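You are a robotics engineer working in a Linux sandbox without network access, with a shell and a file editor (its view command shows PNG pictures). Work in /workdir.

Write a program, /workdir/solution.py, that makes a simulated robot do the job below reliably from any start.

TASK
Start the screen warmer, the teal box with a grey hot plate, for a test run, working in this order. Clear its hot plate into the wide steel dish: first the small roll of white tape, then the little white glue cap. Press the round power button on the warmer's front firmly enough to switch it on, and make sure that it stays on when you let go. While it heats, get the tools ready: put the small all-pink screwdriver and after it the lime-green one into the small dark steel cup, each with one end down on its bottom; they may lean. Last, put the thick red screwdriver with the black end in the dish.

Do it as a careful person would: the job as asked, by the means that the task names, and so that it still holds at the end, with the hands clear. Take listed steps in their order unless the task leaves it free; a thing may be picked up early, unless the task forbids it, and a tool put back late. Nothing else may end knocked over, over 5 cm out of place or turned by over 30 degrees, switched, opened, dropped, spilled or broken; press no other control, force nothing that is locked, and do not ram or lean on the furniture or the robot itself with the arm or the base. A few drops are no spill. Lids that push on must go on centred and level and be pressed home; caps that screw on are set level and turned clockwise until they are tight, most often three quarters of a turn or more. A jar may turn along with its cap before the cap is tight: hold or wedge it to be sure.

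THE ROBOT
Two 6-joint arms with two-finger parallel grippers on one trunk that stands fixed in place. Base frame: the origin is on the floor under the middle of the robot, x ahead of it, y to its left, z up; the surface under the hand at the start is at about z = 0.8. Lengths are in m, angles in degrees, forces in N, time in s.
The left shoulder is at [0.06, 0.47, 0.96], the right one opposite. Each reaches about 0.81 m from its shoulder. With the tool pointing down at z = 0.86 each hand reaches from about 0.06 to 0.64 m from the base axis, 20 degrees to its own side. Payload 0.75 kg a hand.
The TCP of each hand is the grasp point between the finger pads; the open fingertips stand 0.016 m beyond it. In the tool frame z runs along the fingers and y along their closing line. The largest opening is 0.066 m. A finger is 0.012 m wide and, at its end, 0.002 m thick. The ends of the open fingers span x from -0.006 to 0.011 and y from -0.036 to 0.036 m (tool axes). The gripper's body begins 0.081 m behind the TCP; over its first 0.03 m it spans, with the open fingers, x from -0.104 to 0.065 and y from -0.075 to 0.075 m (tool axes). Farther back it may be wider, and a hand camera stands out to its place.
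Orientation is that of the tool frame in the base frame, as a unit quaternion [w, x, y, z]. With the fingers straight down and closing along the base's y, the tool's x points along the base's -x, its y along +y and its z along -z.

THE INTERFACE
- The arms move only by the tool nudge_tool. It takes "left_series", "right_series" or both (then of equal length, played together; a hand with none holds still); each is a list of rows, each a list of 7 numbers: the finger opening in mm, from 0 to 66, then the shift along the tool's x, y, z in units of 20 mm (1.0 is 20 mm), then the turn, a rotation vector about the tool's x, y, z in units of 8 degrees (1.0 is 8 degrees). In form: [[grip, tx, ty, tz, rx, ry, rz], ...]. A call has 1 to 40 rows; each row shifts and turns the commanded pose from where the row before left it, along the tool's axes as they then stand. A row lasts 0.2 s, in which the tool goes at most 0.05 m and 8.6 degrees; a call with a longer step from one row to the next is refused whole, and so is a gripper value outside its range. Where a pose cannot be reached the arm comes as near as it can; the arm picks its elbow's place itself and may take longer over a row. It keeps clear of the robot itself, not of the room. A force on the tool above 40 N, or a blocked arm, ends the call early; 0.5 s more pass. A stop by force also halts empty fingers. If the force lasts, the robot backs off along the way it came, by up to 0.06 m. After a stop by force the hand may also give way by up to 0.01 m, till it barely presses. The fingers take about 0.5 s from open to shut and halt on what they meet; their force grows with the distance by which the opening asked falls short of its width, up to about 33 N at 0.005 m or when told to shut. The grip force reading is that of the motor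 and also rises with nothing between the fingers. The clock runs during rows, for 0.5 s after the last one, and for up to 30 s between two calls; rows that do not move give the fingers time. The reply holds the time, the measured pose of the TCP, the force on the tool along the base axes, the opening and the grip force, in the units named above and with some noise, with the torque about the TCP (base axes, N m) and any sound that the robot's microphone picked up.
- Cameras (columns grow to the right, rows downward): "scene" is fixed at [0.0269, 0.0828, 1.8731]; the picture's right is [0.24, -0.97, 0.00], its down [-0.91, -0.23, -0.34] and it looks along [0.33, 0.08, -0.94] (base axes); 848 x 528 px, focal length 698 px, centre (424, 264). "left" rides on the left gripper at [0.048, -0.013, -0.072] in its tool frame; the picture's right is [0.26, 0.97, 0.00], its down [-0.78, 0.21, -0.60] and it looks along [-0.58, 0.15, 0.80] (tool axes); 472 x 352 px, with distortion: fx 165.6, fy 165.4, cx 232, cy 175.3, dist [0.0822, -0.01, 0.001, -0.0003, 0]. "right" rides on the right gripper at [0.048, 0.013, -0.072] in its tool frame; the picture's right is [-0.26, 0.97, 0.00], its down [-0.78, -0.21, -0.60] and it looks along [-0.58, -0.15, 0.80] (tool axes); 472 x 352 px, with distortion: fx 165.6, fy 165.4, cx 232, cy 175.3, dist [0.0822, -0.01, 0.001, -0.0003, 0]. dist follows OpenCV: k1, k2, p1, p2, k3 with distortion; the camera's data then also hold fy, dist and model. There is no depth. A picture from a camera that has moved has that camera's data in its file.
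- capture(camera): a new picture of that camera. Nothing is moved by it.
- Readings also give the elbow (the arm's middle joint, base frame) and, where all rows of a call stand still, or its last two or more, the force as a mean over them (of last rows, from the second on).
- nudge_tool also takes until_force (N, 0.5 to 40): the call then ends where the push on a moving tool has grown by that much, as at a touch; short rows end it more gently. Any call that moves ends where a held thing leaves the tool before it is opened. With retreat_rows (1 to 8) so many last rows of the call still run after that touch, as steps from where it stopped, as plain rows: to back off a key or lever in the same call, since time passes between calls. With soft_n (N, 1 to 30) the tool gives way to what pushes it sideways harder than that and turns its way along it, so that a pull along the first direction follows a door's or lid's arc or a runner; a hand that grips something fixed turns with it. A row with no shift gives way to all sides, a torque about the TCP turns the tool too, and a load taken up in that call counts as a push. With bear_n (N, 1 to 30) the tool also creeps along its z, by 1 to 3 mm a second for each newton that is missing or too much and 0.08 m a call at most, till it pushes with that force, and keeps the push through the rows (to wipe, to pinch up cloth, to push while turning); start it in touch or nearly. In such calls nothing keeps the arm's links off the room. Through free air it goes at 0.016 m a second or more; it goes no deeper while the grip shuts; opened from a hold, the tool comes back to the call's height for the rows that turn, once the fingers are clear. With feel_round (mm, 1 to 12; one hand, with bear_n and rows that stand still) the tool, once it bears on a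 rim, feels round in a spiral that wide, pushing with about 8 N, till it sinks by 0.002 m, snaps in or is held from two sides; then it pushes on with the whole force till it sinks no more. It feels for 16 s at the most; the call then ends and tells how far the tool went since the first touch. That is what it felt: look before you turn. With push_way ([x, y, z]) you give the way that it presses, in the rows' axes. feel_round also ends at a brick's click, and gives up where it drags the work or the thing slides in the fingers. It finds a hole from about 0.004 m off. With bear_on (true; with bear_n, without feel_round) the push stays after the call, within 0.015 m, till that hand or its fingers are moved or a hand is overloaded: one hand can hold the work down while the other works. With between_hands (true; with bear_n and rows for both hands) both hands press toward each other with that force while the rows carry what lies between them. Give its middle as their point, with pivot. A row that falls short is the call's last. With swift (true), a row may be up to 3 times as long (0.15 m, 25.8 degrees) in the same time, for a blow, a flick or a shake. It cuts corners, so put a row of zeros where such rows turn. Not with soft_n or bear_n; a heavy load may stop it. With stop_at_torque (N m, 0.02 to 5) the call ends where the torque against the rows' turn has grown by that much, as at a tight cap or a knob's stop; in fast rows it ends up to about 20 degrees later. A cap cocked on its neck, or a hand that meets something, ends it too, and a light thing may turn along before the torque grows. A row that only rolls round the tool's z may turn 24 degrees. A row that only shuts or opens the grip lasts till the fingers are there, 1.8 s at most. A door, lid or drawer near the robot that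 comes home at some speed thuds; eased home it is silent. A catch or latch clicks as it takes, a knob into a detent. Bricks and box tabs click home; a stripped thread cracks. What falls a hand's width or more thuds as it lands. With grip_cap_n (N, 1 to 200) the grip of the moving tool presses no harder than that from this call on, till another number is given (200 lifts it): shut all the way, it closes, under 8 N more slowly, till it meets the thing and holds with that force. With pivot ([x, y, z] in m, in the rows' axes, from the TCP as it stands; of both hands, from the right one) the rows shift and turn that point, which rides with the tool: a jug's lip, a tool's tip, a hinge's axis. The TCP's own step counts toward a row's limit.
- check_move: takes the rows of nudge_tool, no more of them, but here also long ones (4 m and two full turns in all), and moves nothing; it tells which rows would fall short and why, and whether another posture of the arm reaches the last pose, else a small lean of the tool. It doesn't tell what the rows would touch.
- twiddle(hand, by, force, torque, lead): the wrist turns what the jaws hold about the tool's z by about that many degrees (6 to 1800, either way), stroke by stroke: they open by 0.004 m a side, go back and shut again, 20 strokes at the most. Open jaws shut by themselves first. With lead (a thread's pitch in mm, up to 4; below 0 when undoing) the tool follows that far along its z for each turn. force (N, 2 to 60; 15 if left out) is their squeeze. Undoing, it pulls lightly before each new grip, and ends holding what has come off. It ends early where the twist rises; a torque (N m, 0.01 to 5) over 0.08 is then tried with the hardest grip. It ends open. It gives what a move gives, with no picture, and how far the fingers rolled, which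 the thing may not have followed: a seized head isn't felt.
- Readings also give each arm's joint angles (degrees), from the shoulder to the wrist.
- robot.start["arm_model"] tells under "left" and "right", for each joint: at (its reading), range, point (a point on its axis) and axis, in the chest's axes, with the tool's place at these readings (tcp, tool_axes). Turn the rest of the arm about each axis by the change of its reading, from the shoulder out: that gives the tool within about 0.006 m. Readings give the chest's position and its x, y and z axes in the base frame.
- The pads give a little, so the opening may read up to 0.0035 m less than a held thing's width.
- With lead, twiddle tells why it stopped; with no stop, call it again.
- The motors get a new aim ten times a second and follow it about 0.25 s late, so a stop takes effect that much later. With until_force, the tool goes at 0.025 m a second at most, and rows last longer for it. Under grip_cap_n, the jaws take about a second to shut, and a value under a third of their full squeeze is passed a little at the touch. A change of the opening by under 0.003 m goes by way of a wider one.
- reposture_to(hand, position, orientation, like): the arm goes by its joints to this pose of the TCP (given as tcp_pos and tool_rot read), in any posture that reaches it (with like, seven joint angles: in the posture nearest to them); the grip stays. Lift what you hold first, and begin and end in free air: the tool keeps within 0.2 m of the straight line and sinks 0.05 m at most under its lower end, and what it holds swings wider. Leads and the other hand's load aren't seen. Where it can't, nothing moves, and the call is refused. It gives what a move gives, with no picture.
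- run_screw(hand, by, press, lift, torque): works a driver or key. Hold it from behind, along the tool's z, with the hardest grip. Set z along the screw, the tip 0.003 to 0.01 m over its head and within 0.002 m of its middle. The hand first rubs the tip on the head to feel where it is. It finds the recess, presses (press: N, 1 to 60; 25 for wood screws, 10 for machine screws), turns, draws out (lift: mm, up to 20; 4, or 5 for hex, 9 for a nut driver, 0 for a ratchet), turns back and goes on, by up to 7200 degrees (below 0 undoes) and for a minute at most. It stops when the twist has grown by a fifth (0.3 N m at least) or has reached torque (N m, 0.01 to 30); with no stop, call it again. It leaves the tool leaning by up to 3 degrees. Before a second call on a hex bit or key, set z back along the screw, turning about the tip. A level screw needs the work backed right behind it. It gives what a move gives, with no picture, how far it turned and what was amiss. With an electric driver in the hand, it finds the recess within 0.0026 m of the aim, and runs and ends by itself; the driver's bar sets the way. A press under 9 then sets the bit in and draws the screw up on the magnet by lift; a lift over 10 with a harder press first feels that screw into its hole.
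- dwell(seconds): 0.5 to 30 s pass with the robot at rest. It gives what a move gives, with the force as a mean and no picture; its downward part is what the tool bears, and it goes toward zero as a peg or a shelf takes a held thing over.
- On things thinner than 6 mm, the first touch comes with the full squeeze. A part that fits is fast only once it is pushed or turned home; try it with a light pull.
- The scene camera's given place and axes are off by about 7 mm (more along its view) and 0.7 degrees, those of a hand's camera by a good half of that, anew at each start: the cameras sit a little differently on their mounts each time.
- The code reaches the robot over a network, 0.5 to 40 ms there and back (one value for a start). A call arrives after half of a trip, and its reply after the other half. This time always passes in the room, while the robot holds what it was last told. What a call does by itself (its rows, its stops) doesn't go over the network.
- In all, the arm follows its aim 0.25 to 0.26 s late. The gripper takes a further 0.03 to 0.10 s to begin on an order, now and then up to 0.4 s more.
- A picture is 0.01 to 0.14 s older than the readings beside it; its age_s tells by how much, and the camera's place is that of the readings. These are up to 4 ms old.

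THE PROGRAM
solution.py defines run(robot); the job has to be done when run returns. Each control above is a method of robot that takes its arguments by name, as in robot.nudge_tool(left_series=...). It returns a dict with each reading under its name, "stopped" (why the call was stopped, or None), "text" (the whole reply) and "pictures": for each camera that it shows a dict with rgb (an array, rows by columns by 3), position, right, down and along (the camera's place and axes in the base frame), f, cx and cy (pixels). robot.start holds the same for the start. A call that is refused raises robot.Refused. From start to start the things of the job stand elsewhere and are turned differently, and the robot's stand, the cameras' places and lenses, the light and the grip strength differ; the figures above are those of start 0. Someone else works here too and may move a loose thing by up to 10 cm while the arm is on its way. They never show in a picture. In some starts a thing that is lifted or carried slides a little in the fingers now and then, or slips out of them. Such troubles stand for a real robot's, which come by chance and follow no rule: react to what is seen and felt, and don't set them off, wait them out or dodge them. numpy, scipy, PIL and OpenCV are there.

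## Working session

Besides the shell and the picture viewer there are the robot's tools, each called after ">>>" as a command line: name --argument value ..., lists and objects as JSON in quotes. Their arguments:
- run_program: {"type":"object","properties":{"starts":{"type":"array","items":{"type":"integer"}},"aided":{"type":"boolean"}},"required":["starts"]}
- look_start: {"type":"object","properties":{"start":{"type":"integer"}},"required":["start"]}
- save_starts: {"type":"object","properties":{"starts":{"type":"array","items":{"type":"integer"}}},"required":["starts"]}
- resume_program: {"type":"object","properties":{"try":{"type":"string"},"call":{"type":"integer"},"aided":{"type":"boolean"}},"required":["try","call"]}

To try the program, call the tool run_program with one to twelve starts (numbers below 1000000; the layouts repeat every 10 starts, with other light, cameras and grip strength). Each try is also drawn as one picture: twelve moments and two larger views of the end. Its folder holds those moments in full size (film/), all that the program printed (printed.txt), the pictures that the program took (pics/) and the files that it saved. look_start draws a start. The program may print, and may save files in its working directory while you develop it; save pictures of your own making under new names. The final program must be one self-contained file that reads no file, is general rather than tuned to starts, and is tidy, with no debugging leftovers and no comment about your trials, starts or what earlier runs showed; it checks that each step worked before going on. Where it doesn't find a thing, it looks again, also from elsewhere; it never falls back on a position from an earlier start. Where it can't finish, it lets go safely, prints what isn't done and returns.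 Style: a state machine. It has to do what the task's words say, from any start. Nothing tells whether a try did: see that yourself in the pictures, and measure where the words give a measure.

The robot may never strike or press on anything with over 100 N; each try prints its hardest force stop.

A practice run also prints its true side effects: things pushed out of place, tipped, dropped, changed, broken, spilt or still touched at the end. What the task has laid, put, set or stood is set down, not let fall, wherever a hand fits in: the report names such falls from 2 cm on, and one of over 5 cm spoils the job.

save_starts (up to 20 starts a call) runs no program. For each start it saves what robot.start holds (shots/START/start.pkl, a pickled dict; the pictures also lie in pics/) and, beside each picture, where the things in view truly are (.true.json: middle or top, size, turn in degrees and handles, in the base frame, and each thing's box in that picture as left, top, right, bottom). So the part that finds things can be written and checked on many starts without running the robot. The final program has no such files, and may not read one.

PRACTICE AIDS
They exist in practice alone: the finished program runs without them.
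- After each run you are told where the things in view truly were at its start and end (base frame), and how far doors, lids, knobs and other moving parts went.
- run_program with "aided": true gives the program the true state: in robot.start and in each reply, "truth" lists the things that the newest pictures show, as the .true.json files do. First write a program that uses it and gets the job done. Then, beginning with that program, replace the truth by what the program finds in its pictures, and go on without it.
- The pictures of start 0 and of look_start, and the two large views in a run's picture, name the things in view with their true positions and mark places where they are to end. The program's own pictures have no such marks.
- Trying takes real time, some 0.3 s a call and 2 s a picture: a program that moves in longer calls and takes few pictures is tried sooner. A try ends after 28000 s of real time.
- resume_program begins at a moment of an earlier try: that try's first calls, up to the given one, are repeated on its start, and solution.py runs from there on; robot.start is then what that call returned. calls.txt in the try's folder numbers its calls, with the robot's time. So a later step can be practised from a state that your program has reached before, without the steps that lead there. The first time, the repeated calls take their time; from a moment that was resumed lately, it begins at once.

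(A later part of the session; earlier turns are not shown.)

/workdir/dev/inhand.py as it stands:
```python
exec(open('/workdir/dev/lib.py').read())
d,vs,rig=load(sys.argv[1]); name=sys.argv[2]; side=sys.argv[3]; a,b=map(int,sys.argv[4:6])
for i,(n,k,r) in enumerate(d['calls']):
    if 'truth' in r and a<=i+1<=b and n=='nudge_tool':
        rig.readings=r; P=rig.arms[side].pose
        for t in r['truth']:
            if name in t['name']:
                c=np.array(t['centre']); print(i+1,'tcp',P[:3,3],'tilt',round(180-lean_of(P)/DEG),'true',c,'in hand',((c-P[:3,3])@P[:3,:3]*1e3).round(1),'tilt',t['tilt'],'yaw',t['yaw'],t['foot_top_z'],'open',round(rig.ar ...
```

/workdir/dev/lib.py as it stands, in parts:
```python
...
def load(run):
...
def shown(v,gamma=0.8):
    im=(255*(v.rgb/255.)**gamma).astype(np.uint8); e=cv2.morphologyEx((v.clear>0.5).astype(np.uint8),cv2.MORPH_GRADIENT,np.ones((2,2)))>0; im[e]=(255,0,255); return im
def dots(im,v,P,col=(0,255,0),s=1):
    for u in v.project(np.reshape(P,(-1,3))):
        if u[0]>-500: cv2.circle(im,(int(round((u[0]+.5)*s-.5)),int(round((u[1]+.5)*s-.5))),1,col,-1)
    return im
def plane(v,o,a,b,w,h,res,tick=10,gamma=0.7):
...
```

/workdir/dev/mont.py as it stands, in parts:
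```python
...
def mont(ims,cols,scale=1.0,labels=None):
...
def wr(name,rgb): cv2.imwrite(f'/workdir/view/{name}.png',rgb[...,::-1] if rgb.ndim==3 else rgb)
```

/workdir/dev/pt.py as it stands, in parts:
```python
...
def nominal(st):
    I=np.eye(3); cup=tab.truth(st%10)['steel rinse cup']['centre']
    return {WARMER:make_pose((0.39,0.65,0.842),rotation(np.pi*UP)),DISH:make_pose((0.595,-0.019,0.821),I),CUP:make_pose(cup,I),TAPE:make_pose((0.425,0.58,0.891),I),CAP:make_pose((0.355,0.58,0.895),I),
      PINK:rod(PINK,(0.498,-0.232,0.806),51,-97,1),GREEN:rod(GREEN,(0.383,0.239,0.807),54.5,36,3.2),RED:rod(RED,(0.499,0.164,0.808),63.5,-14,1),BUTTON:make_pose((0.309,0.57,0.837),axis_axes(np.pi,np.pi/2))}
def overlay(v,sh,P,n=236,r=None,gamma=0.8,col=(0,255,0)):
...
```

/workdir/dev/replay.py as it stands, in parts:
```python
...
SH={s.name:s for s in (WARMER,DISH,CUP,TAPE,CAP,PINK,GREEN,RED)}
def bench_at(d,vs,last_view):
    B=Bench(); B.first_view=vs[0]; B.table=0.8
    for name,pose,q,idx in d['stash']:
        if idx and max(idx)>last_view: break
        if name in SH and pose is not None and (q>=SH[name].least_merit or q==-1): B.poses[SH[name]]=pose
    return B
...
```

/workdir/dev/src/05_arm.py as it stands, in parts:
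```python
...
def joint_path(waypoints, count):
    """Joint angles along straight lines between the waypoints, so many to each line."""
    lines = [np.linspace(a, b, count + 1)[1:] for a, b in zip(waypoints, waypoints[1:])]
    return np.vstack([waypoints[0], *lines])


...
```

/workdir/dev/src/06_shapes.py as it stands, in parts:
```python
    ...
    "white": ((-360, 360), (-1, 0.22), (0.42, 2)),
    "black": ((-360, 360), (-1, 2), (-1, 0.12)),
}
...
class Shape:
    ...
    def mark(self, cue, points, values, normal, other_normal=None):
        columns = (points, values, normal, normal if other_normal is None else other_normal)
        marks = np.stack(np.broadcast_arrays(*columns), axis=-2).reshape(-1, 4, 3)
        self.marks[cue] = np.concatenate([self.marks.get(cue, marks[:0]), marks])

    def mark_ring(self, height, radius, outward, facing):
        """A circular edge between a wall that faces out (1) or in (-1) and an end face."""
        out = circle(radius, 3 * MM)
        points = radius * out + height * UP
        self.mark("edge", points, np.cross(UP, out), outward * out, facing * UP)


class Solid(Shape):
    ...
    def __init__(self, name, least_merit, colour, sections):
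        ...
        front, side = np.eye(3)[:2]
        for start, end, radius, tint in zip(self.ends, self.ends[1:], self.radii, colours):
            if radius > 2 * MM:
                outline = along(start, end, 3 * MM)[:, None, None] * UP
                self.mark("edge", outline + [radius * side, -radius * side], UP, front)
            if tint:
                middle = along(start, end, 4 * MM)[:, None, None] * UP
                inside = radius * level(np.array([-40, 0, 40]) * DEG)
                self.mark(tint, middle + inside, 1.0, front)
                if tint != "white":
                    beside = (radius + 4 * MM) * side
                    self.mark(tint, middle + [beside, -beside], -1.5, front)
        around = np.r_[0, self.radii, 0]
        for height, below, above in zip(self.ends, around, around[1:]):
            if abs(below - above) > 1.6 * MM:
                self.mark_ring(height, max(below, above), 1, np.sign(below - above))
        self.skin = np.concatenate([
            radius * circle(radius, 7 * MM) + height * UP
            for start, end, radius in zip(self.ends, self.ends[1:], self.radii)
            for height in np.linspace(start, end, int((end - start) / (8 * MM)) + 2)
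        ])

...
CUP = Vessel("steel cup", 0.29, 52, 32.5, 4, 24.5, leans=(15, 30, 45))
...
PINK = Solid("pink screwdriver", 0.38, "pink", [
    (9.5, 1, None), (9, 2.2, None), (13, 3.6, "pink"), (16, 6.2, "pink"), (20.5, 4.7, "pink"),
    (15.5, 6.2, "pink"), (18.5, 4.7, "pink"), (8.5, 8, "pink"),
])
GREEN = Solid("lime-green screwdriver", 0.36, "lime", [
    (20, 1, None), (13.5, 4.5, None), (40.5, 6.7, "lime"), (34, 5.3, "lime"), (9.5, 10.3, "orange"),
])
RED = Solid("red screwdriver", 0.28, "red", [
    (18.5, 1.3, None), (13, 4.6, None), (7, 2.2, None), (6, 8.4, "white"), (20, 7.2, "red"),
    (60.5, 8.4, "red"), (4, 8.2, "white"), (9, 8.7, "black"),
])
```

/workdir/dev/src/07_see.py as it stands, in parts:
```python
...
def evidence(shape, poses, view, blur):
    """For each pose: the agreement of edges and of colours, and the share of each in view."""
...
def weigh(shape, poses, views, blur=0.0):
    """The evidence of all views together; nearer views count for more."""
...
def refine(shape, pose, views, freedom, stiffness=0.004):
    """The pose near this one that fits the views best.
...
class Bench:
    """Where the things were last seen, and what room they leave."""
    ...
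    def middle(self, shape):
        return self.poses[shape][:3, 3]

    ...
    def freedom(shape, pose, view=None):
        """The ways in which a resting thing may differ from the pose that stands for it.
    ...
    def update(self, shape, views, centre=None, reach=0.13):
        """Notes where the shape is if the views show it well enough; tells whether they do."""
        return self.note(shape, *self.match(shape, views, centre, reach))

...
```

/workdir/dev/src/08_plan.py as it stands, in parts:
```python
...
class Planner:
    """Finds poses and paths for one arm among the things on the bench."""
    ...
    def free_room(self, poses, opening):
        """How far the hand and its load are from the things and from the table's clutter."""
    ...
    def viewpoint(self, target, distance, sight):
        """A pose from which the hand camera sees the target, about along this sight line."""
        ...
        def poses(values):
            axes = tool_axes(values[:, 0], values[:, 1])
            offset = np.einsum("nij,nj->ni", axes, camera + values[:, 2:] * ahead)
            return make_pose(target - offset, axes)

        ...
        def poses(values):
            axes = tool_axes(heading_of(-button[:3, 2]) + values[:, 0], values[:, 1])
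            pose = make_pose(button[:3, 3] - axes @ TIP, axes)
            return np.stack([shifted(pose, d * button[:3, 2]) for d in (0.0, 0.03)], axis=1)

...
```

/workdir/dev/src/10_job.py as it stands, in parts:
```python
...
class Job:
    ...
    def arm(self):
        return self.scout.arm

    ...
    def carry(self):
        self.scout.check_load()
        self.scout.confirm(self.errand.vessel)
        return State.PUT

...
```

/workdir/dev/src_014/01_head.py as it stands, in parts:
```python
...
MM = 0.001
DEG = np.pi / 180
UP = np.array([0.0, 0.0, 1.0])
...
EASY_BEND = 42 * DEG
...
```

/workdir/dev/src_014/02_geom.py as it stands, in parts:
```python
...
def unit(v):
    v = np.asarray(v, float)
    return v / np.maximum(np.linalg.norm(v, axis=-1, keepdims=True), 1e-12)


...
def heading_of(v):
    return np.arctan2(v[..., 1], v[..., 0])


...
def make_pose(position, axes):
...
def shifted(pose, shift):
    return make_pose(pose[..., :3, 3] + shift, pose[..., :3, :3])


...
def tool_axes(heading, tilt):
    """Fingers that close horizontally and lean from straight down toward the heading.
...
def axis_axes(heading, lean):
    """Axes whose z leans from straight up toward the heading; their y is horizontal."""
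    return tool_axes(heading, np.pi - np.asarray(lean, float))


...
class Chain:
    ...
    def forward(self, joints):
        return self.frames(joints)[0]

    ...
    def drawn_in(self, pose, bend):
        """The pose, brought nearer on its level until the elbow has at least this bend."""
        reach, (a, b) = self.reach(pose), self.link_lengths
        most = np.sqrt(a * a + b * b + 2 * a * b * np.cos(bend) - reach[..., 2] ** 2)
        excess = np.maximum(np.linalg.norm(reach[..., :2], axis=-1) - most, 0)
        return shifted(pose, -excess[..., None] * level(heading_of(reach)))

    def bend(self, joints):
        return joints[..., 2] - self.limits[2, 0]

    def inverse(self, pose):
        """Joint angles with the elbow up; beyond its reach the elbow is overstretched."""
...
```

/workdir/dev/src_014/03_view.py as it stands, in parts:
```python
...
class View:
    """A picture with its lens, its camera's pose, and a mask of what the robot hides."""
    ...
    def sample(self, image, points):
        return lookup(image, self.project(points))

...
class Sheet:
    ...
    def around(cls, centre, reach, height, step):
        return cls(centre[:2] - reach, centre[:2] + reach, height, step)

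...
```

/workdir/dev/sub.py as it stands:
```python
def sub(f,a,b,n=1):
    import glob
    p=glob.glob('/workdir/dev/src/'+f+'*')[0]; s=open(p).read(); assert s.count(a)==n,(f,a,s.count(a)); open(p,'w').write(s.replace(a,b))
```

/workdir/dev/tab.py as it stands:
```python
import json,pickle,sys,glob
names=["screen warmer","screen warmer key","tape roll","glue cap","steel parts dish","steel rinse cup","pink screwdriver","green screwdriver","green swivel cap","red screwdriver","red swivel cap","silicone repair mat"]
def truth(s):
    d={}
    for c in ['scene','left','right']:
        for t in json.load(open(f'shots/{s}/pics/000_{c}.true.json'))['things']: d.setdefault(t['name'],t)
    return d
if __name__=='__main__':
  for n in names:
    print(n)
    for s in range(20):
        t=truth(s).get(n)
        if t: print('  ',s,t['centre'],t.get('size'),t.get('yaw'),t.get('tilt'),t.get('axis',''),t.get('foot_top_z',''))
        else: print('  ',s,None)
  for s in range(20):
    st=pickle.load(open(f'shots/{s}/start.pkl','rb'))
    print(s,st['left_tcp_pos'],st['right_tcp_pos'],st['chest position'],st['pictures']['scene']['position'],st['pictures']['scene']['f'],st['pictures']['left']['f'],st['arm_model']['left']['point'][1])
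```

```bash
cd /workdir && cat dev/pt.py | head -40; cat > /tmp/v.py <<'P'
exec(open('/workdir/dev/replay.py').read())
d,vs,rig=load('015_start62'); ims=[]
for name,pose,q,idx in d['stash']:
    if q==-2 and idx[0] in (71,74,85,88):
        v=vs[idx[0]]; ims.append(cv2.resize(v.rgb,None,fx=1.5,fy=1.5)); 
        im=cv2.resize(shown(v),None,fx=1.5,fy=1.5); dots(im,v,carry(pose,SH[name].skin),s=1.5); ims.append(im)
wr('a',mont(ims,2))
P
python3 /tmp/v.py; python3 dev/inhand.py 015_start62 "green screwdriver" left 214 232 | cut -c1-150 | head; python3 dev/inhand.py 015_start62 "red screwdriver" left 258 272 | cut -c1-150 | head; cat dev/mont.py
```

```text
import tab
def rod(sh,c,s,h,slope=0):
    A=axis_axes((h+180)*DEG,(90-slope)*DEG); return make_pose(np.array(c)+A[:,2]*(sh.length/2-s*MM),A)
def nominal(st):
    I=np.eye(3); cup=tab.truth(st%10)['steel rinse cup']['centre']
    return {WARMER:make_pose((0.39,0.65,0.842),rotation(np.pi*UP)),DISH:make_pose((0.595,-0.019,0.821),I),CUP:make_pose(cup,I),TAPE:make_pose((0.425,0.58,0.891),I),CAP:make_pose((0.355,0.58,0.895),I),
      PINK:rod(PINK,(0.498,-0.232,0.806),51,-97,1),GREEN:rod(GREEN,(0.383,0.239,0.807),54.5,36,3.2),RED:rod(RED,(0.499,0.164,0.808),63.5,-14,1),BUTTON:make_pose((0.309,0.57,0.837),axis_axes(np.pi,np.pi/2))}
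def overlay(v,sh,P,n=236,r=None,gamma=0.8,col=(0,255,0)):
    p=P[:3,3]; u=v.project(p); r=r or max(sh.radius,sh.length/2)*1.4+0.008; k=r/v.pixel_size(p)
    M=np.array([[2*k/n,0,u[0]-k],[0,2*k/n,u[1]-k]])
    im=cv2.warpAffine(shown(v,gamma),M,(n,n),flags=cv2.INTER_CUBIC|cv2.WARP_INVERSE_MAP)
    cam=(v.position-p)@P[:3,:3]
    if sh.round:
        S=rotation(heading_of(cam)*UP); P=make_pose(p,P[:3,:3]@S); cam=cam@S
    m=sh.marks['edge']; f=np.maximum(*(np.sum(m[:,j]*(cam-m[:,0]),1) for j in(2,3)))>0
    for q in (v.project(carry(P,m[f,0]))-M[:,2])/M[0,0]:
        if 0<=q[0]<n-1 and 0<=q[1]<n-1: im[int(q[1]):int(q[1])+2,int(q[0]):int(q[0])+2]=col
    return im
214 tcp [0.355  0.2148 0.8306] tilt 8 true [0.383 0.239 0.807] in hand [-33.1   3.4  28.7] tilt 93 yaw -144.0 [0.798, 0.816] open 27.2 []
215 tcp [0.3539 0.2174 0.819 ] tilt 8 true [0.383 0.239 0.807] in hand [-34.2   0.5  16.9] tilt 93 yaw -144.0 [0.798, 0.816] open 27.2 []
216 tcp [0.3542 0.2175 0.8188] tilt 8 true [0.383 0.239 0.807] in hand [-34.    0.6  16.6] tilt 93 yaw -144.0 [0.798, 0.816] open 27.2 []
217 tcp [0.3553 0.2165 0.8189] tilt 8 true [0.383 0.239 0.807] in hand [-33.6   2.2  16.8] tilt 93 yaw -168.0 [0.798, 0.816] open 9.2 []
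218 tcp [0.3541 0.2177 0.8496] tilt 8 true [0.382 0.241 0.838] in hand [-34.3   2.5  16.6] tilt 93 yaw -175.0 [0.829, 0.847] open 9.2 []
220 tcp [0.4121 0.1528 0.9367] tilt 14 true [0.447 0.148 0.929] in hand [-32.1   2.3  16.2] tilt 86 yaw 0.0 [0.919, 0.939] open 9.2 []
223 tcp [0.4197 0.1062 0.9637] tilt 59 true [0.42  0.104 0.926] in hand [-32.8  -3.1  18.4] tilt 158 yaw 51.0 [0.873, 0.98] open 9.2 []
226 tcp [0.4177 0.1079 0.9584] tilt 59 true [0.418 0.106 0.921] in hand [-32.7  -2.8  18.1] tilt 158 yaw 52.0 [0.868, 0.975] open 9.2 []
227 tcp [0.4172 0.1089 0.9594] tilt 59 true [0.418 0.107 0.922] in hand [-32.6  -2.5  18.3] tilt 158 yaw 52.0 [0.869, 0.976] open 9.2 []
228 tcp [0.4171 0.1068 0.9636] tilt 58 true [0.417 0.105 0.926] in hand [-32.7  -3.4  18.4] tilt 158 yaw 52.0 [0.873, 0.98] open 9.2 []
258 tcp [0.4913 0.1608 0.8295] tilt 5 true [0.499 0.164 0.808] in hand [ 8.7 -5.1 20.8] tilt 91 yaw -104.0 [0.796, 0.821] open 30.8 []
259 tcp [0.4914 0.1614 0.8189] tilt 5 true [0.499 0.164 0.808] in hand [ 7.8 -4.3 10.2] tilt 91 yaw -104.0 [0.796, 0.821] open 30.8 []
260 tcp [0.4908 0.1624 0.8189] tilt 5 true [0.499 0.164 0.808] in hand [ 8.6 -3.4 10.1] tilt 91 yaw -104.0 [0.796, 0.821] open 30.8 []
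261 tcp [0.492  0.1616 0.8205] tilt 5 true [0.501 0.162 0.81 ] in hand [ 9.6 -2.5  9.7] tilt 90 yaw -103.0 [0.798, 0.821] open 13.3 []
262 tcp [0.4908 0.1618 0.85  ] tilt 6 true [0.5   0.163 0.839] in hand [ 9.7 -3.2 10. ] tilt 91 yaw -104.0 [0.827, 0.852] open 13.3 []
264 tcp [0.4943 0.0693 0.9982] tilt 27 true [0.485 0.062 0.993] in hand [10.2  3.1  7.3] tilt 71 yaw 167.0 [0.962, 1.023] open 13.3 []
265 tcp [0.5066 0.0428 0.9281] tilt 35 true [0.509 0.031 0.927] in hand [ 9.3 -0.1  7.7] tilt 50 yaw -136.0 [0.878, 0.977] open 13.3 []
268 tcp [ 0.5833 -0.0435  0.8964] tilt 52 true [ 0.579 -0.05   0.887] in hand [9.7 2.2 7.1] tilt 108 yaw 15.0 [0.859, 0.914] open 13.3 []
271 tcp [ 0.5771 -0.0402  0.9251] tilt 51 true [ 0.573 -0.046  0.915] in hand [9.4 3.1 7.3] tilt 108 yaw 16.0 [0.888, 0.942] open 13.3 []
import cv2,numpy as np,pickle,sys
def mont(ims,cols,scale=1.0,labels=None):
    ims=[cv2.resize(i,None,fx=scale,fy=scale,interpolation=cv2.INTER_CUBIC if scale>1 else cv2.INTER_AREA) for i in ims]
    h=max(i.shape[0] for i in ims); w=max(i.shape[1] for i in ims)
    rows=(len(ims)+cols-1)//cols; M=np.zeros((rows*h,cols*w,3),np.uint8)
    for k,i in enumerate(ims):
        if i.ndim==2: i=np.dstack([i]*3)
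        i=np.ascontiguousarray(i)
        if labels: cv2.putText(i,str(labels[k]),(3,14),0,0.5,(255,255,0),1,cv2.LINE_AA)
        M[k//cols*h:k//cols*h+i.shape[0],k%cols*w:k%cols*w+i.shape[1]]=i
    return M
def wr(name,rgb): cv2.imwrite(f'/workdir/view/{name}.png',rgb[...,::-1] if rgb.ndim==3 else rgb)
```

View /workdir/view/a.png

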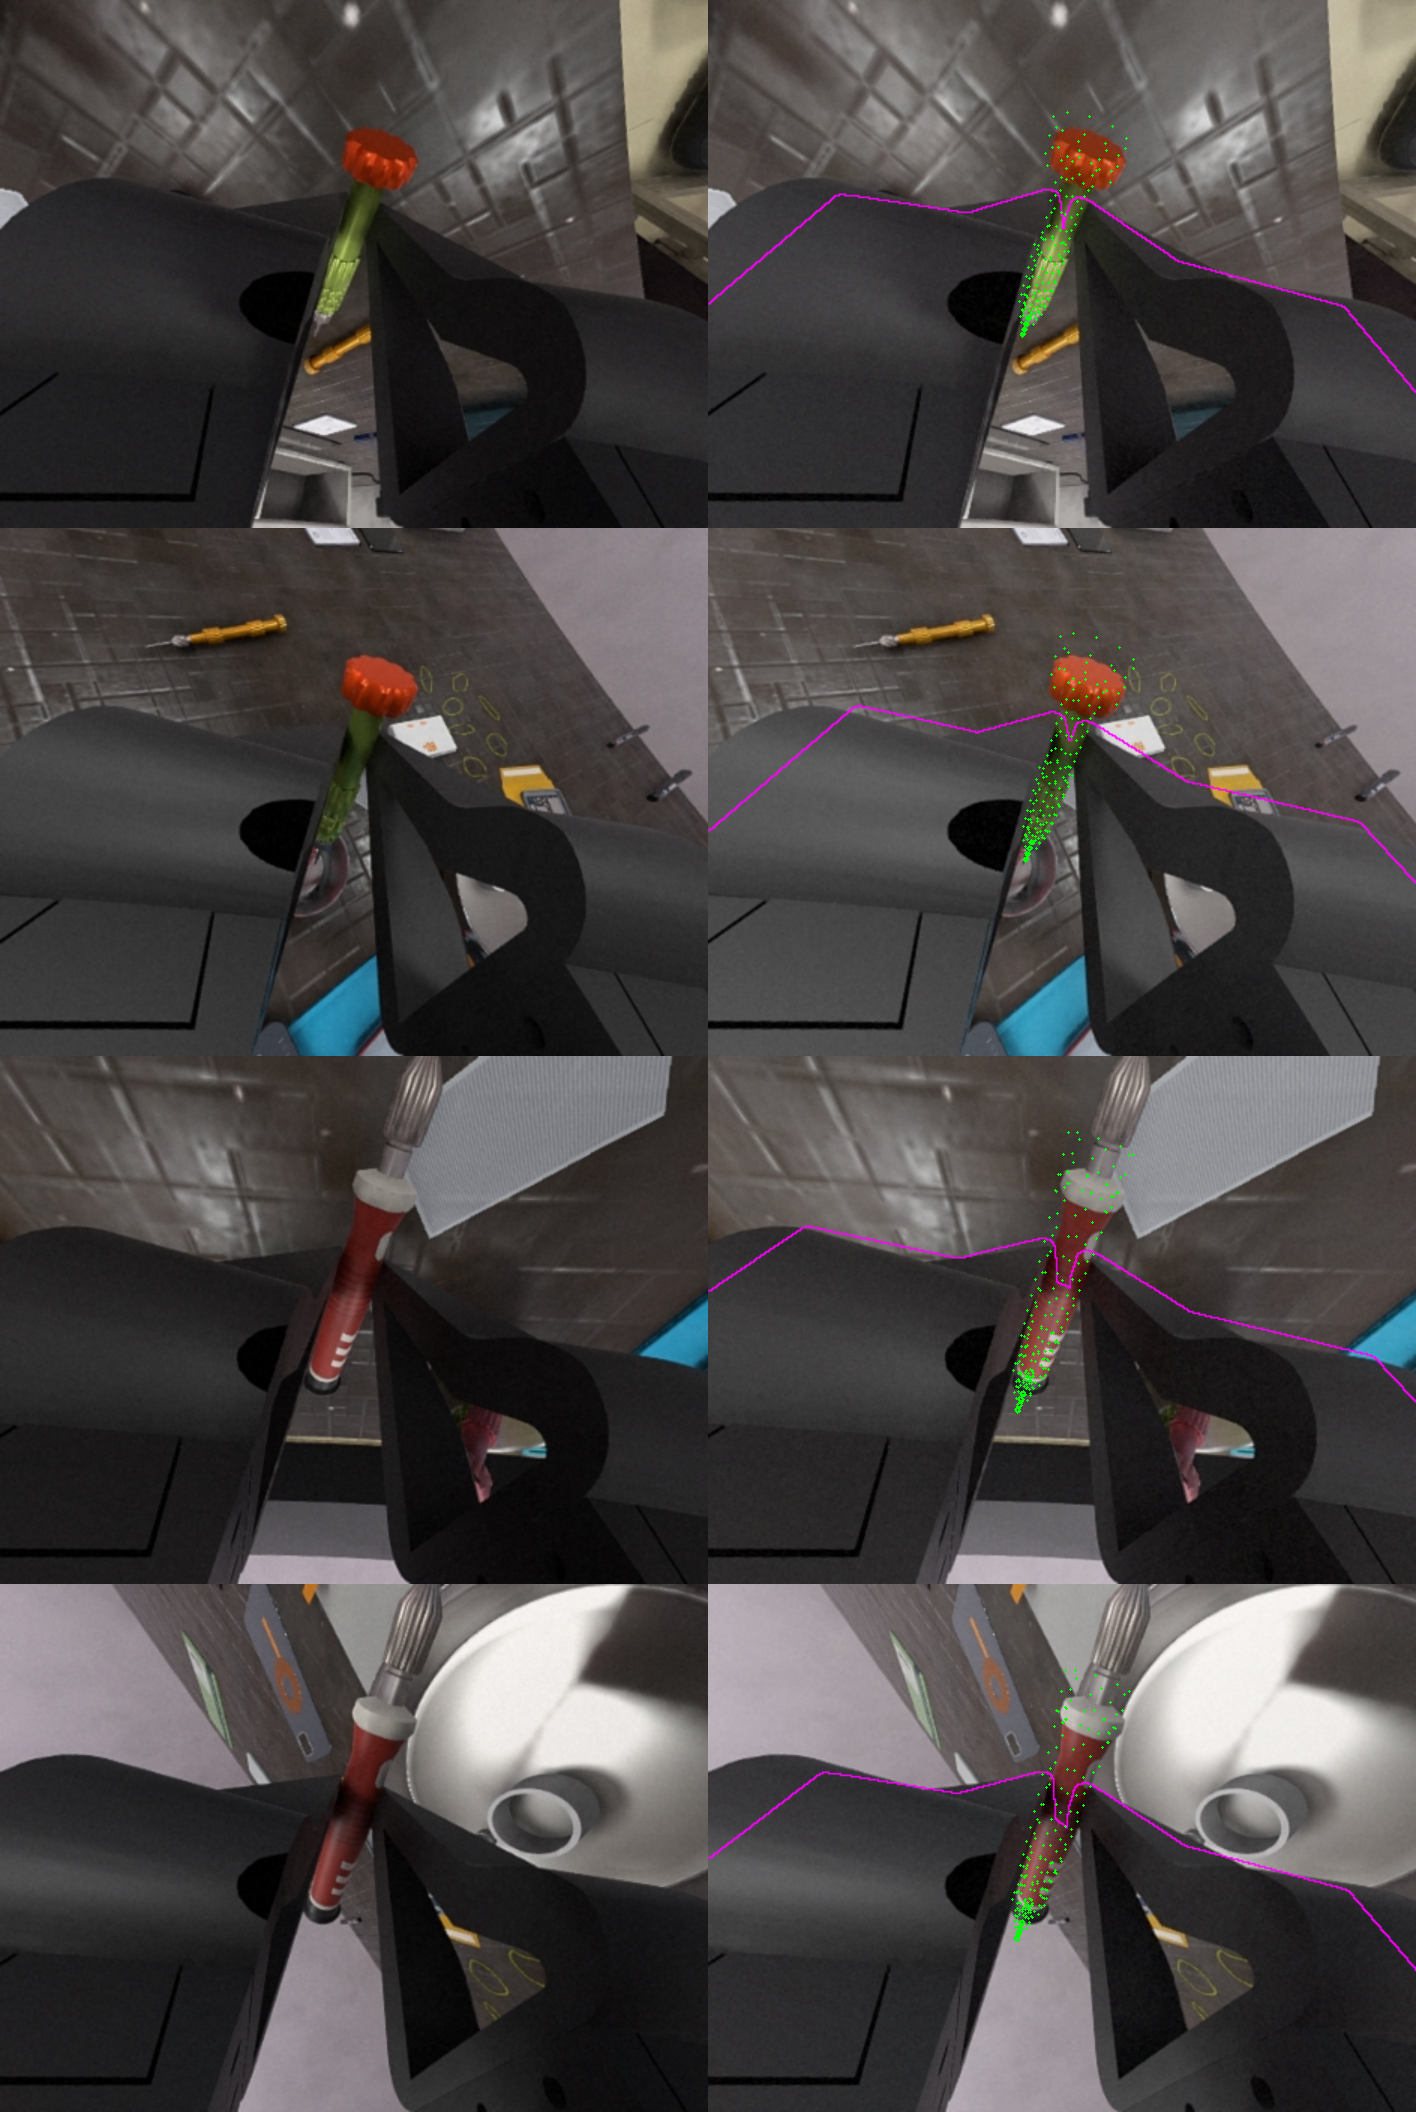

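```bash
cd /workdir && grep "red screw" runs/015_start62/dbg.txt | head -12 | cut -c1-170; cat > /tmp/v.py <<'P'
exec(open('/workdir/dev/replay.py').read())
d,vs,rig=load('015_start62'); ims=[]
S=[(p,q,idx) for n,p,q,idx in d['stash'] if n=='red screwdriver']
good=[p for p,q,idx in S if idx==[80,81,82]][0]; bad=[p for p,q,idx in S if idx==[83]][0]
for P in (good,bad):
    for i in (80,81,82,83): 
        ims.append(overlay(vs[i],RED,P,n=360)); print(i,evidence(RED,P[None],vs[i],0).ravel().round(2))
wr('a',mont(ims,4))
P
python3 /tmp/v.py
```

```text
[36 84s] match red screwdriver on None 0.29 (array([0.4638, 0.17  , 0.8081]), array([ 0.97, -0.26,  0.  ])) [0]
[36 84s] match red screwdriver on screen warmer 0.0 None [0]
[36 84s] match red screwdriver on steel dish 0.0 None [0]
[36 84s] match red screwdriver on steel cup 0.0 None [0]
[36 84s] match red screwdriver on None 0.4 (array([0.464 , 0.1689, 0.8085]), array([ 0.97, -0.23, -0.02])) [13, 14, 15, 16]
[45 121s] gone? red screwdriver 0.3 21
[89 218s] gone? red screwdriver 0.3 35
[132 309s] gone? red screwdriver 0.3 47
[154 353s] gone? red screwdriver 0.3 51
[198 448s] gone? red screwdriver 0.3 65
[245 568s] gone? red screwdriver 0.3 79
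[245 568s] ===== FIND red screwdriver
80 [0.35 0.8  1.   1.  ]
81 [0.36 0.68 1.   1.  ]
82 [0.16 0.34 0.3  0.49]
83 [0.27 0.67 1.   1.  ]
80 [0.2  0.69 1.   1.  ]
81 [0.21 0.6  1.   1.  ]
82 [0.14 0.29 0.29 0.47]
83 [0.25 0.71 1.   1.  ]
```

View /workdir/view/a.png

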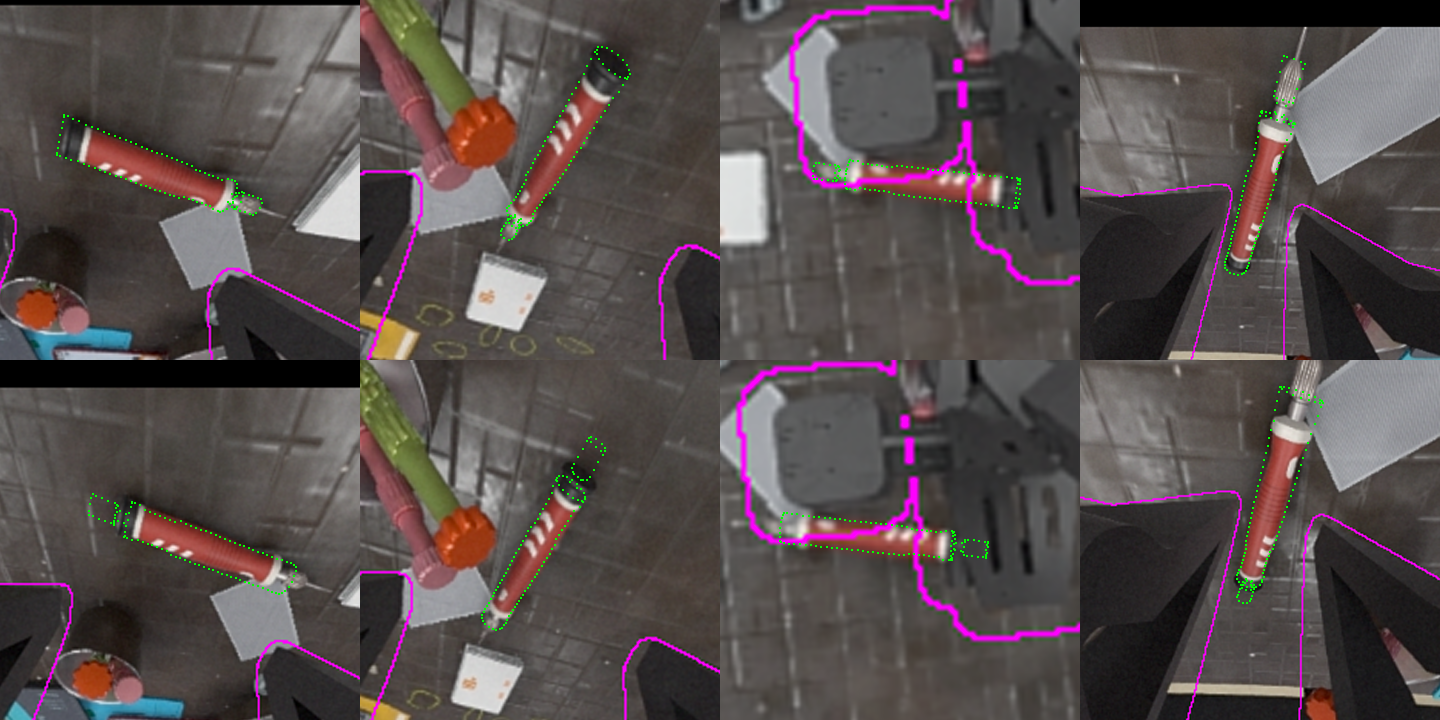

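```bash
cd /workdir && cat > dev/t6.py <<'P'
exec(open('/workdir/dev/replay.py').read())
import os
def cases():
    if os.path.exists('/tmp/t6.pkl'): return pickle.load(open('/tmp/t6.pkl','rb'))
    out=[]
    for f in sorted(glob.glob('/workdir/runs/01[0345]_*/log.pkl')):
        run=f.split('/')[3]; d=pickle.load(open(f,'rb')); d,vs,rig=load(run+'/'); N=nominal(int(run.split('start')[1]))
        for sh in (PINK,GREEN,RED):
            for n,p,q,idx in d['stash']:
                if n==sh.name and p is not None and len(idx)==3 and np.linalg.norm(p[:3,3]-N[sh][:3,3])<0.04:
                    out.append((run,sh.name,N[sh],[vs[i].__dict__ for i in idx])); break
    pickle.dump(out,open('/tmp/t6.pkl','wb')); return out
def mk(dd):
    v=View.__new__(View); v.__dict__.update(dd); return v
CASES=[(r,n,P,[mk(x) for x in V]) for r,n,P,V in cases()]
def test(sh,off):
    R=[]
    for run,n,P,V in CASES:
        if n!=sh.name: continue
        p,q=refine(sh,P,V,Bench.freedom(sh,P)); p,q=refine(sh,p,V,Bench.freedom(sh,p))
        best=0
        for o in off:
            F=make_pose(p[:3,3]+o*p[:3,2],axis_axes(heading_of(-p[:3,2]),np.pi/2)); f,qq=refine(sh,F,V,Bench.freedom(sh,F)); best=max(best,qq)
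        a,s=weigh(sh,p[None],V); R.append((q,best,*(a/s).ravel()))
    R=np.array(R); print(sh.name,'right mean %.2f min %.2f'%(R[:,0].mean(),R[:,0].min()),'flipped mean %.2f max %.2f'%(R[:,1].mean(),R[:,1].max()),'least margin',np.sort(R[:,0]-R[:,1])[:3].round(2),'edge/colour',R[:,2:].mean(0).round(2),len(R))
if __name__=='__main__':
    test(PINK,(0.012,0.02)); test(GREEN,(0.02,0.03)); test(RED,(0.029,))
P
time python3 dev/t6.py
```

```text
pink screwdriver right mean 0.64 min 0.63 flipped mean 0.50 max 0.50 least margin [0.13 0.14 0.14] edge/colour [0.5  0.98] 21
lime-green screwdriver right mean 0.59 min 0.54 flipped mean 0.32 max 0.36 least margin [0.18 0.23 0.25] edge/colour [0.46 0.93] 21
red screwdriver right mean 0.46 min 0.43 flipped mean 0.44 max 0.47 least margin [0.02 0.02 0.02] edge/colour [0.36 0.74] 19
real	0m26.763s
user	0m24.687s
sys	0m2.145s
```

```bash
cd /workdir && cat > /tmp/v.py <<'P'
__name__='x'; exec(open('/workdir/dev/t6.py').read())
ims=[]; sh=RED; k=0
for run,n,P,V in CASES:
    if n!=sh.name: continue
    k+=1
    p,q=refine(sh,P,V,Bench.freedom(sh,P)); p,q=refine(sh,p,V,Bench.freedom(sh,p))
    row=[]
    for v in V[:2]:
        z=p[:3,2]; side=unit(np.cross(z,v.position-p[:3,3]))
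        if k%3==1 and v is V[0]:
            im=plane(v,p[:3,3],z,side,0.16,0.032,0.00016,tick=0,gamma=1)
            for a,b,r in zip(sh.ends,sh.ends[1:],sh.radii):
                for s in (-1,1): cv2.line(im,(int((a+.08)/.00016),int((.016+s*r)/.00016)),(int((b+.08)/.00016),int((.016+s*r)/.00016)),(0,255,0),1)
            ims.append(im)
        hsv=cv2.cvtColor(v.rgb.astype(np.float32)/255,cv2.COLOR_RGB2HSV); fr=unit(np.cross(side,z)); fr*=np.sign(fr@(v.position-p[:3,3]))
        if v is V[0]:
          for s,r in ((-44,4.6),(-27.5,8.4),(-15,7.2),(58,8.2),(64.5,8.7)):
            row.append(v.sample(hsv,(p[:3,3]+z*s*MM+fr*r*MM)[None])[0][1:].round(2))
    if k%2: print(run,*row)
wr('a',mont(ims,1))
P
python3 /tmp/v.py
```

```text
010_start2 [0.18 0.55] [0.11 0.73] [0.68 0.74] [0.12 0.95] [0.09 0.23]
010_start4 [0.17 0.58] [0.13 0.86] [0.68 0.65] [0.06 0.22] [0.08 0.25]
013_start13 [0.16 0.53] [0.12 0.62] [0.68 0.62] [0.13 0.82] [0.05 0.23]
013_start8 [0.11 0.54] [0.05 0.61] [0.65 0.63] [0.07 0.86] [0.02 0.24]
014_start21 [0.09 0.53] [0.04 0.58] [0.64 0.62] [0.06 0.86] [0.02 0.23]
014_start28 [0.18 0.44] [0.13 0.74] [0.69 0.54] [0.11 0.19] [0.09 0.22]
014_start55 [0.13 0.56] [0.09 0.48] [0.68 0.57] [0.12 0.82] [0.02 0.23]
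015_start30 [0.06 0.63] [0.02 0.74] [0.65 0.59] [0.01 0.81] [0.08 0.2 ]
015_start73 [0.11 0.54] [0.05 0.73] [0.63 0.67] [0.05 0.83] [0.03 0.22]
015_start99 [0.12 0.65] [0.09 0.77] [0.67 0.67] [0.07 0.79] [0.06 0.17]
```

View /workdir/view/a.png

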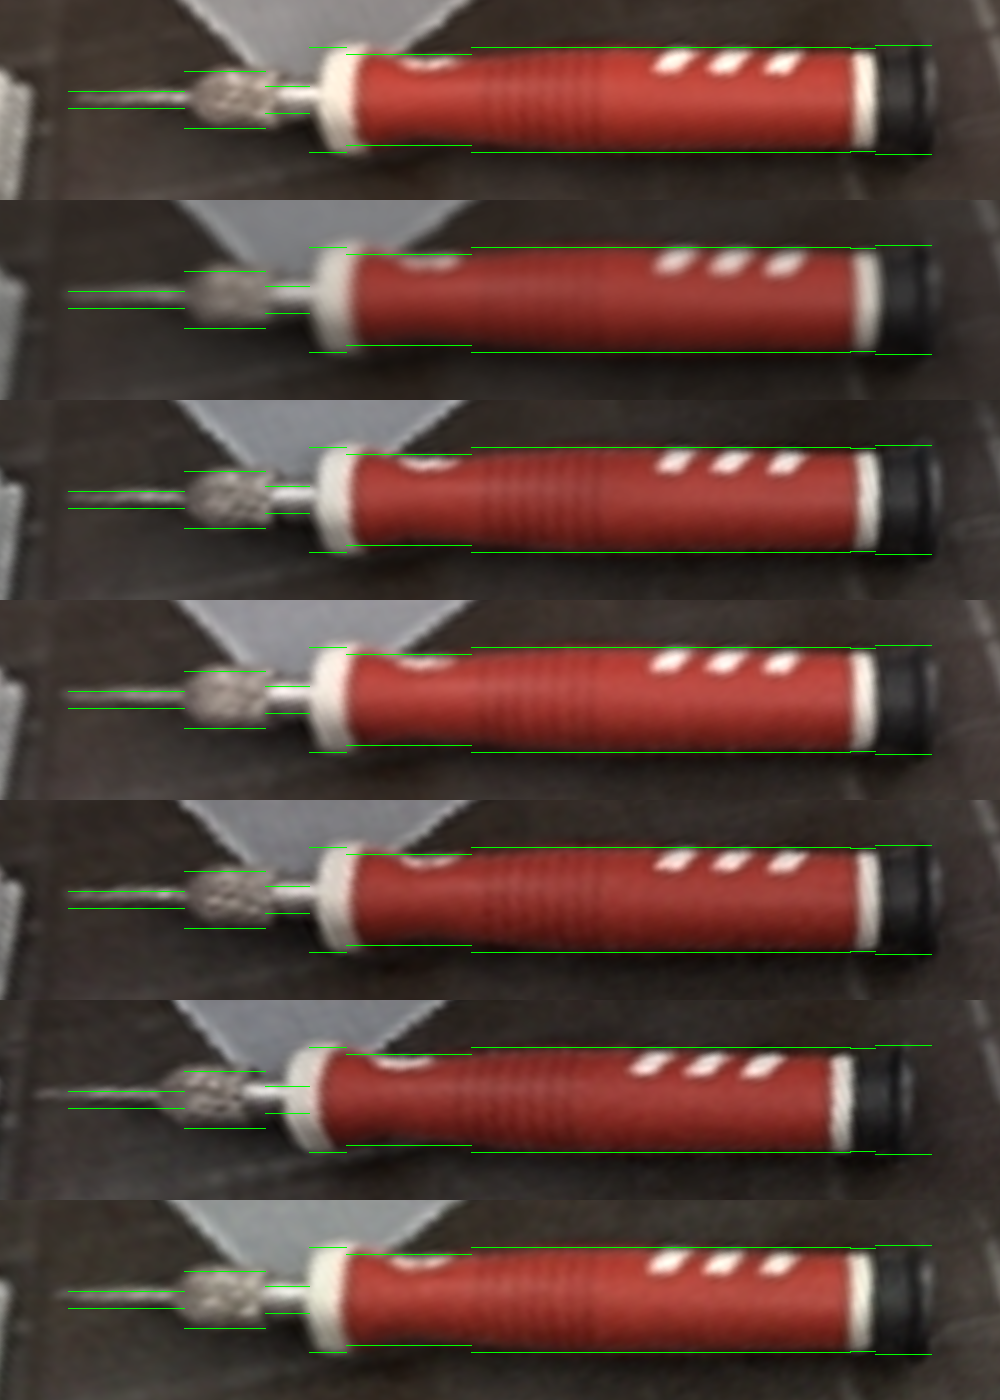

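```bash
cd /workdir && python3 - <<'P'
exec(open('dev/sub.py').read())
sub('06','"black": ((-360, 360), (-1, 2), (-1, 0.12)),','"black": ((-360, 360), (-1, 0.4), (-1, 0.3)),')
sub('06','''                self.mark(tint, middle + inside, 1.0, front)
                if tint != "white":
                    beside''','''                neutral = tint in ("white", "black")
                self.mark(tint, middle + inside, WN if neutral else 1.0, front)
                if not neutral:
                    beside''')
sub('06','''(18.5, 1.3, None), (13, 4.6, None), (7, 2.2, None), (6, 8.4, "white"), (20, 7.2, "red"),''','''(18.5, 1.3, None), (13, 4.6, "white"), (7, 2.2, None), (6, 8.4, "white"), (20, 7.2, "red"),''')
P
for w in 1.0 2.0 3.0; do cat > /tmp/v.py <<P
WN=$w
__name__='x'; exec(open('/workdir/dev/t6.py').read()); test(RED,(0.029,0.022))
P
python3 /tmp/v.py; done
```

```text
red screwdriver right mean 0.48 min 0.45 flipped mean 0.41 max 0.44 least margin [0.06 0.06 0.06] edge/colour [0.37 0.78] 19
red screwdriver right mean 0.48 min 0.45 flipped mean 0.38 max 0.41 least margin [0.07 0.08 0.08] edge/colour [0.37 0.77] 19
red screwdriver right mean 0.48 min 0.46 flipped mean 0.37 max 0.40 least margin [0.09 0.09 0.09] edge/colour [0.37 0.77] 19
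```

```bash
cd /workdir && python3 - <<'P'
exec(open('dev/sub.py').read())
sub('06','WN if neutral else 1.0','2.0 if neutral else 1.0')
sub('06','''        for height, below, above in zip(self.ends, around, around[1:]):
            if abs(below - above) > 1.6 * MM:
                self.mark_ring(height, max(below, above), 1, np.sign(below - above))
''','''        tinted = [False] + [a != b for a, b in zip(colours, colours[1:])] + [False]
        for height, below, above, border in zip(self.ends, around, around[1:], tinted):
            step = np.sign(below - above) * (abs(below - above) > 1.6 * MM)
            if step or border:
                self.mark_ring(height, max(below, above), 1, step)
''')
P
python3 dev/t6.py
cat > /tmp/v.py <<'P'
exec(open('/workdir/dev/replay.py').read())
d,vs,rig=load('015_start30'); B=bench_at(d,vs,81)
n=[i for i,s in enumerate(d['stash']) if s[2]==-1][3]; B.poses[GREEN]=d['stash'][n][1]
rig.readings=d['calls'][233][2]; arm=rig.arms['left']; P=Planner(arm,B)
target=B.middle(CUP); sight=tool_axes(heading_of(target-arm.chain.shoulder)-50*DEG,33*DEG)[:,2]
goal,c=P.viewpoint(target,0.13+CUP.radius,sight); print(goal,arm.pose, B.poses[GREEN][:3,2:].T)
ends=np.array([arm.pose,goal]); first,last=arm.joints,arm.chain.inverse(goal); print(first/DEG,last/DEG)
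bends=np.minimum(arm.chain.bend(np.array([first,last])),EASY_BEND)
for h in ends[:,2,3].min()+np.array([0,.03,.06,.1,.15]):
    raised=shifted(ends,np.maximum(h-ends[:,2:3,3],0)*UP); raised=arm.chain.drawn_in(raised,bends)
    limits=arm.chain.limits+np.outer((1,0.5,3,1,3,1),(6*DEG,-6*DEG))
    W=np.array([*np.clip(arm.chain.inverse(raised),*limits.T),last]); poses=arm.chain.forward(joint_path([first,*W],16))
    print(h.round(2),(P.free_room(poses,arm.opening)*1e3).round()[::2].astype(int))
print(W/DEG)
P
python3 /tmp/v.py
```

```text
pink screwdriver right mean 0.63 min 0.62 flipped mean 0.49 max 0.50 least margin [0.13 0.13 0.13] edge/colour [0.48 0.98] 21
lime-green screwdriver right mean 0.59 min 0.54 flipped mean 0.32 max 0.36 least margin [0.18 0.23 0.25] edge/colour [0.46 0.93] 21
red screwdriver right mean 0.47 min 0.45 flipped mean 0.37 max 0.40 least margin [0.08 0.08 0.09] edge/colour [0.34 0.77] 19
[[-0.0432 -0.9984 -0.0362  0.323 ]
 [-0.7648  0.0564 -0.6418  0.1646]
 [ 0.6428  0.     -0.766   0.8782]
 [ 0.      0.      0.      1.    ]] [[-0.6262 -0.5722  0.5296  0.297 ]
 [-0.409   0.8194  0.4016  0.1001]
 [-0.6637  0.0349 -0.7472  0.9253]
 [ 0.      0.      0.      1.    ]] [[0.3007 0.1702 0.9384]
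 [0.3172 0.1158 0.859 ]]
[ 73.697   28.2159  85.6471 -38.4534  84.9472 117.9299] [ 33.2186  10.3106 125.0538  60.9912  39.5802  72.7015]
0.88 [26 26 26 26 26 26 26 26 26 15 14 12  7 11 14  9 25 25 25 25 25 25 25 25 25]
0.91 [26 26 26 26 26 26 26 26 26 16 13  9 16 19 19 12 14 15 17 20 21 22 23 24 25]
0.94 [26 27 27 25 26 26 27 27 28 18 15 15 20 24 23 17 21 16 11 10 12 16 20 23 25]
0.98 [ 26  26  28  31  35  39  44  49  54  31  24  28  31  34  34  38 100  43  32  21  12   8  13  20  25]
1.03 [ 26  28  34  44  53 100 100 100 100 100 100 100 100 100 100 100 100 100 100  49  31  14   4  16  25]
[[ 73.7309  22.7654  74.1654 -38.8228  98.3438 107.3502]
 [ 33.2186  -4.7057 110.7448  40.7435  58.6258 102.8109]
 [ 33.2186  10.3106 125.0538  60.9912  39.5802  72.7015]]
```

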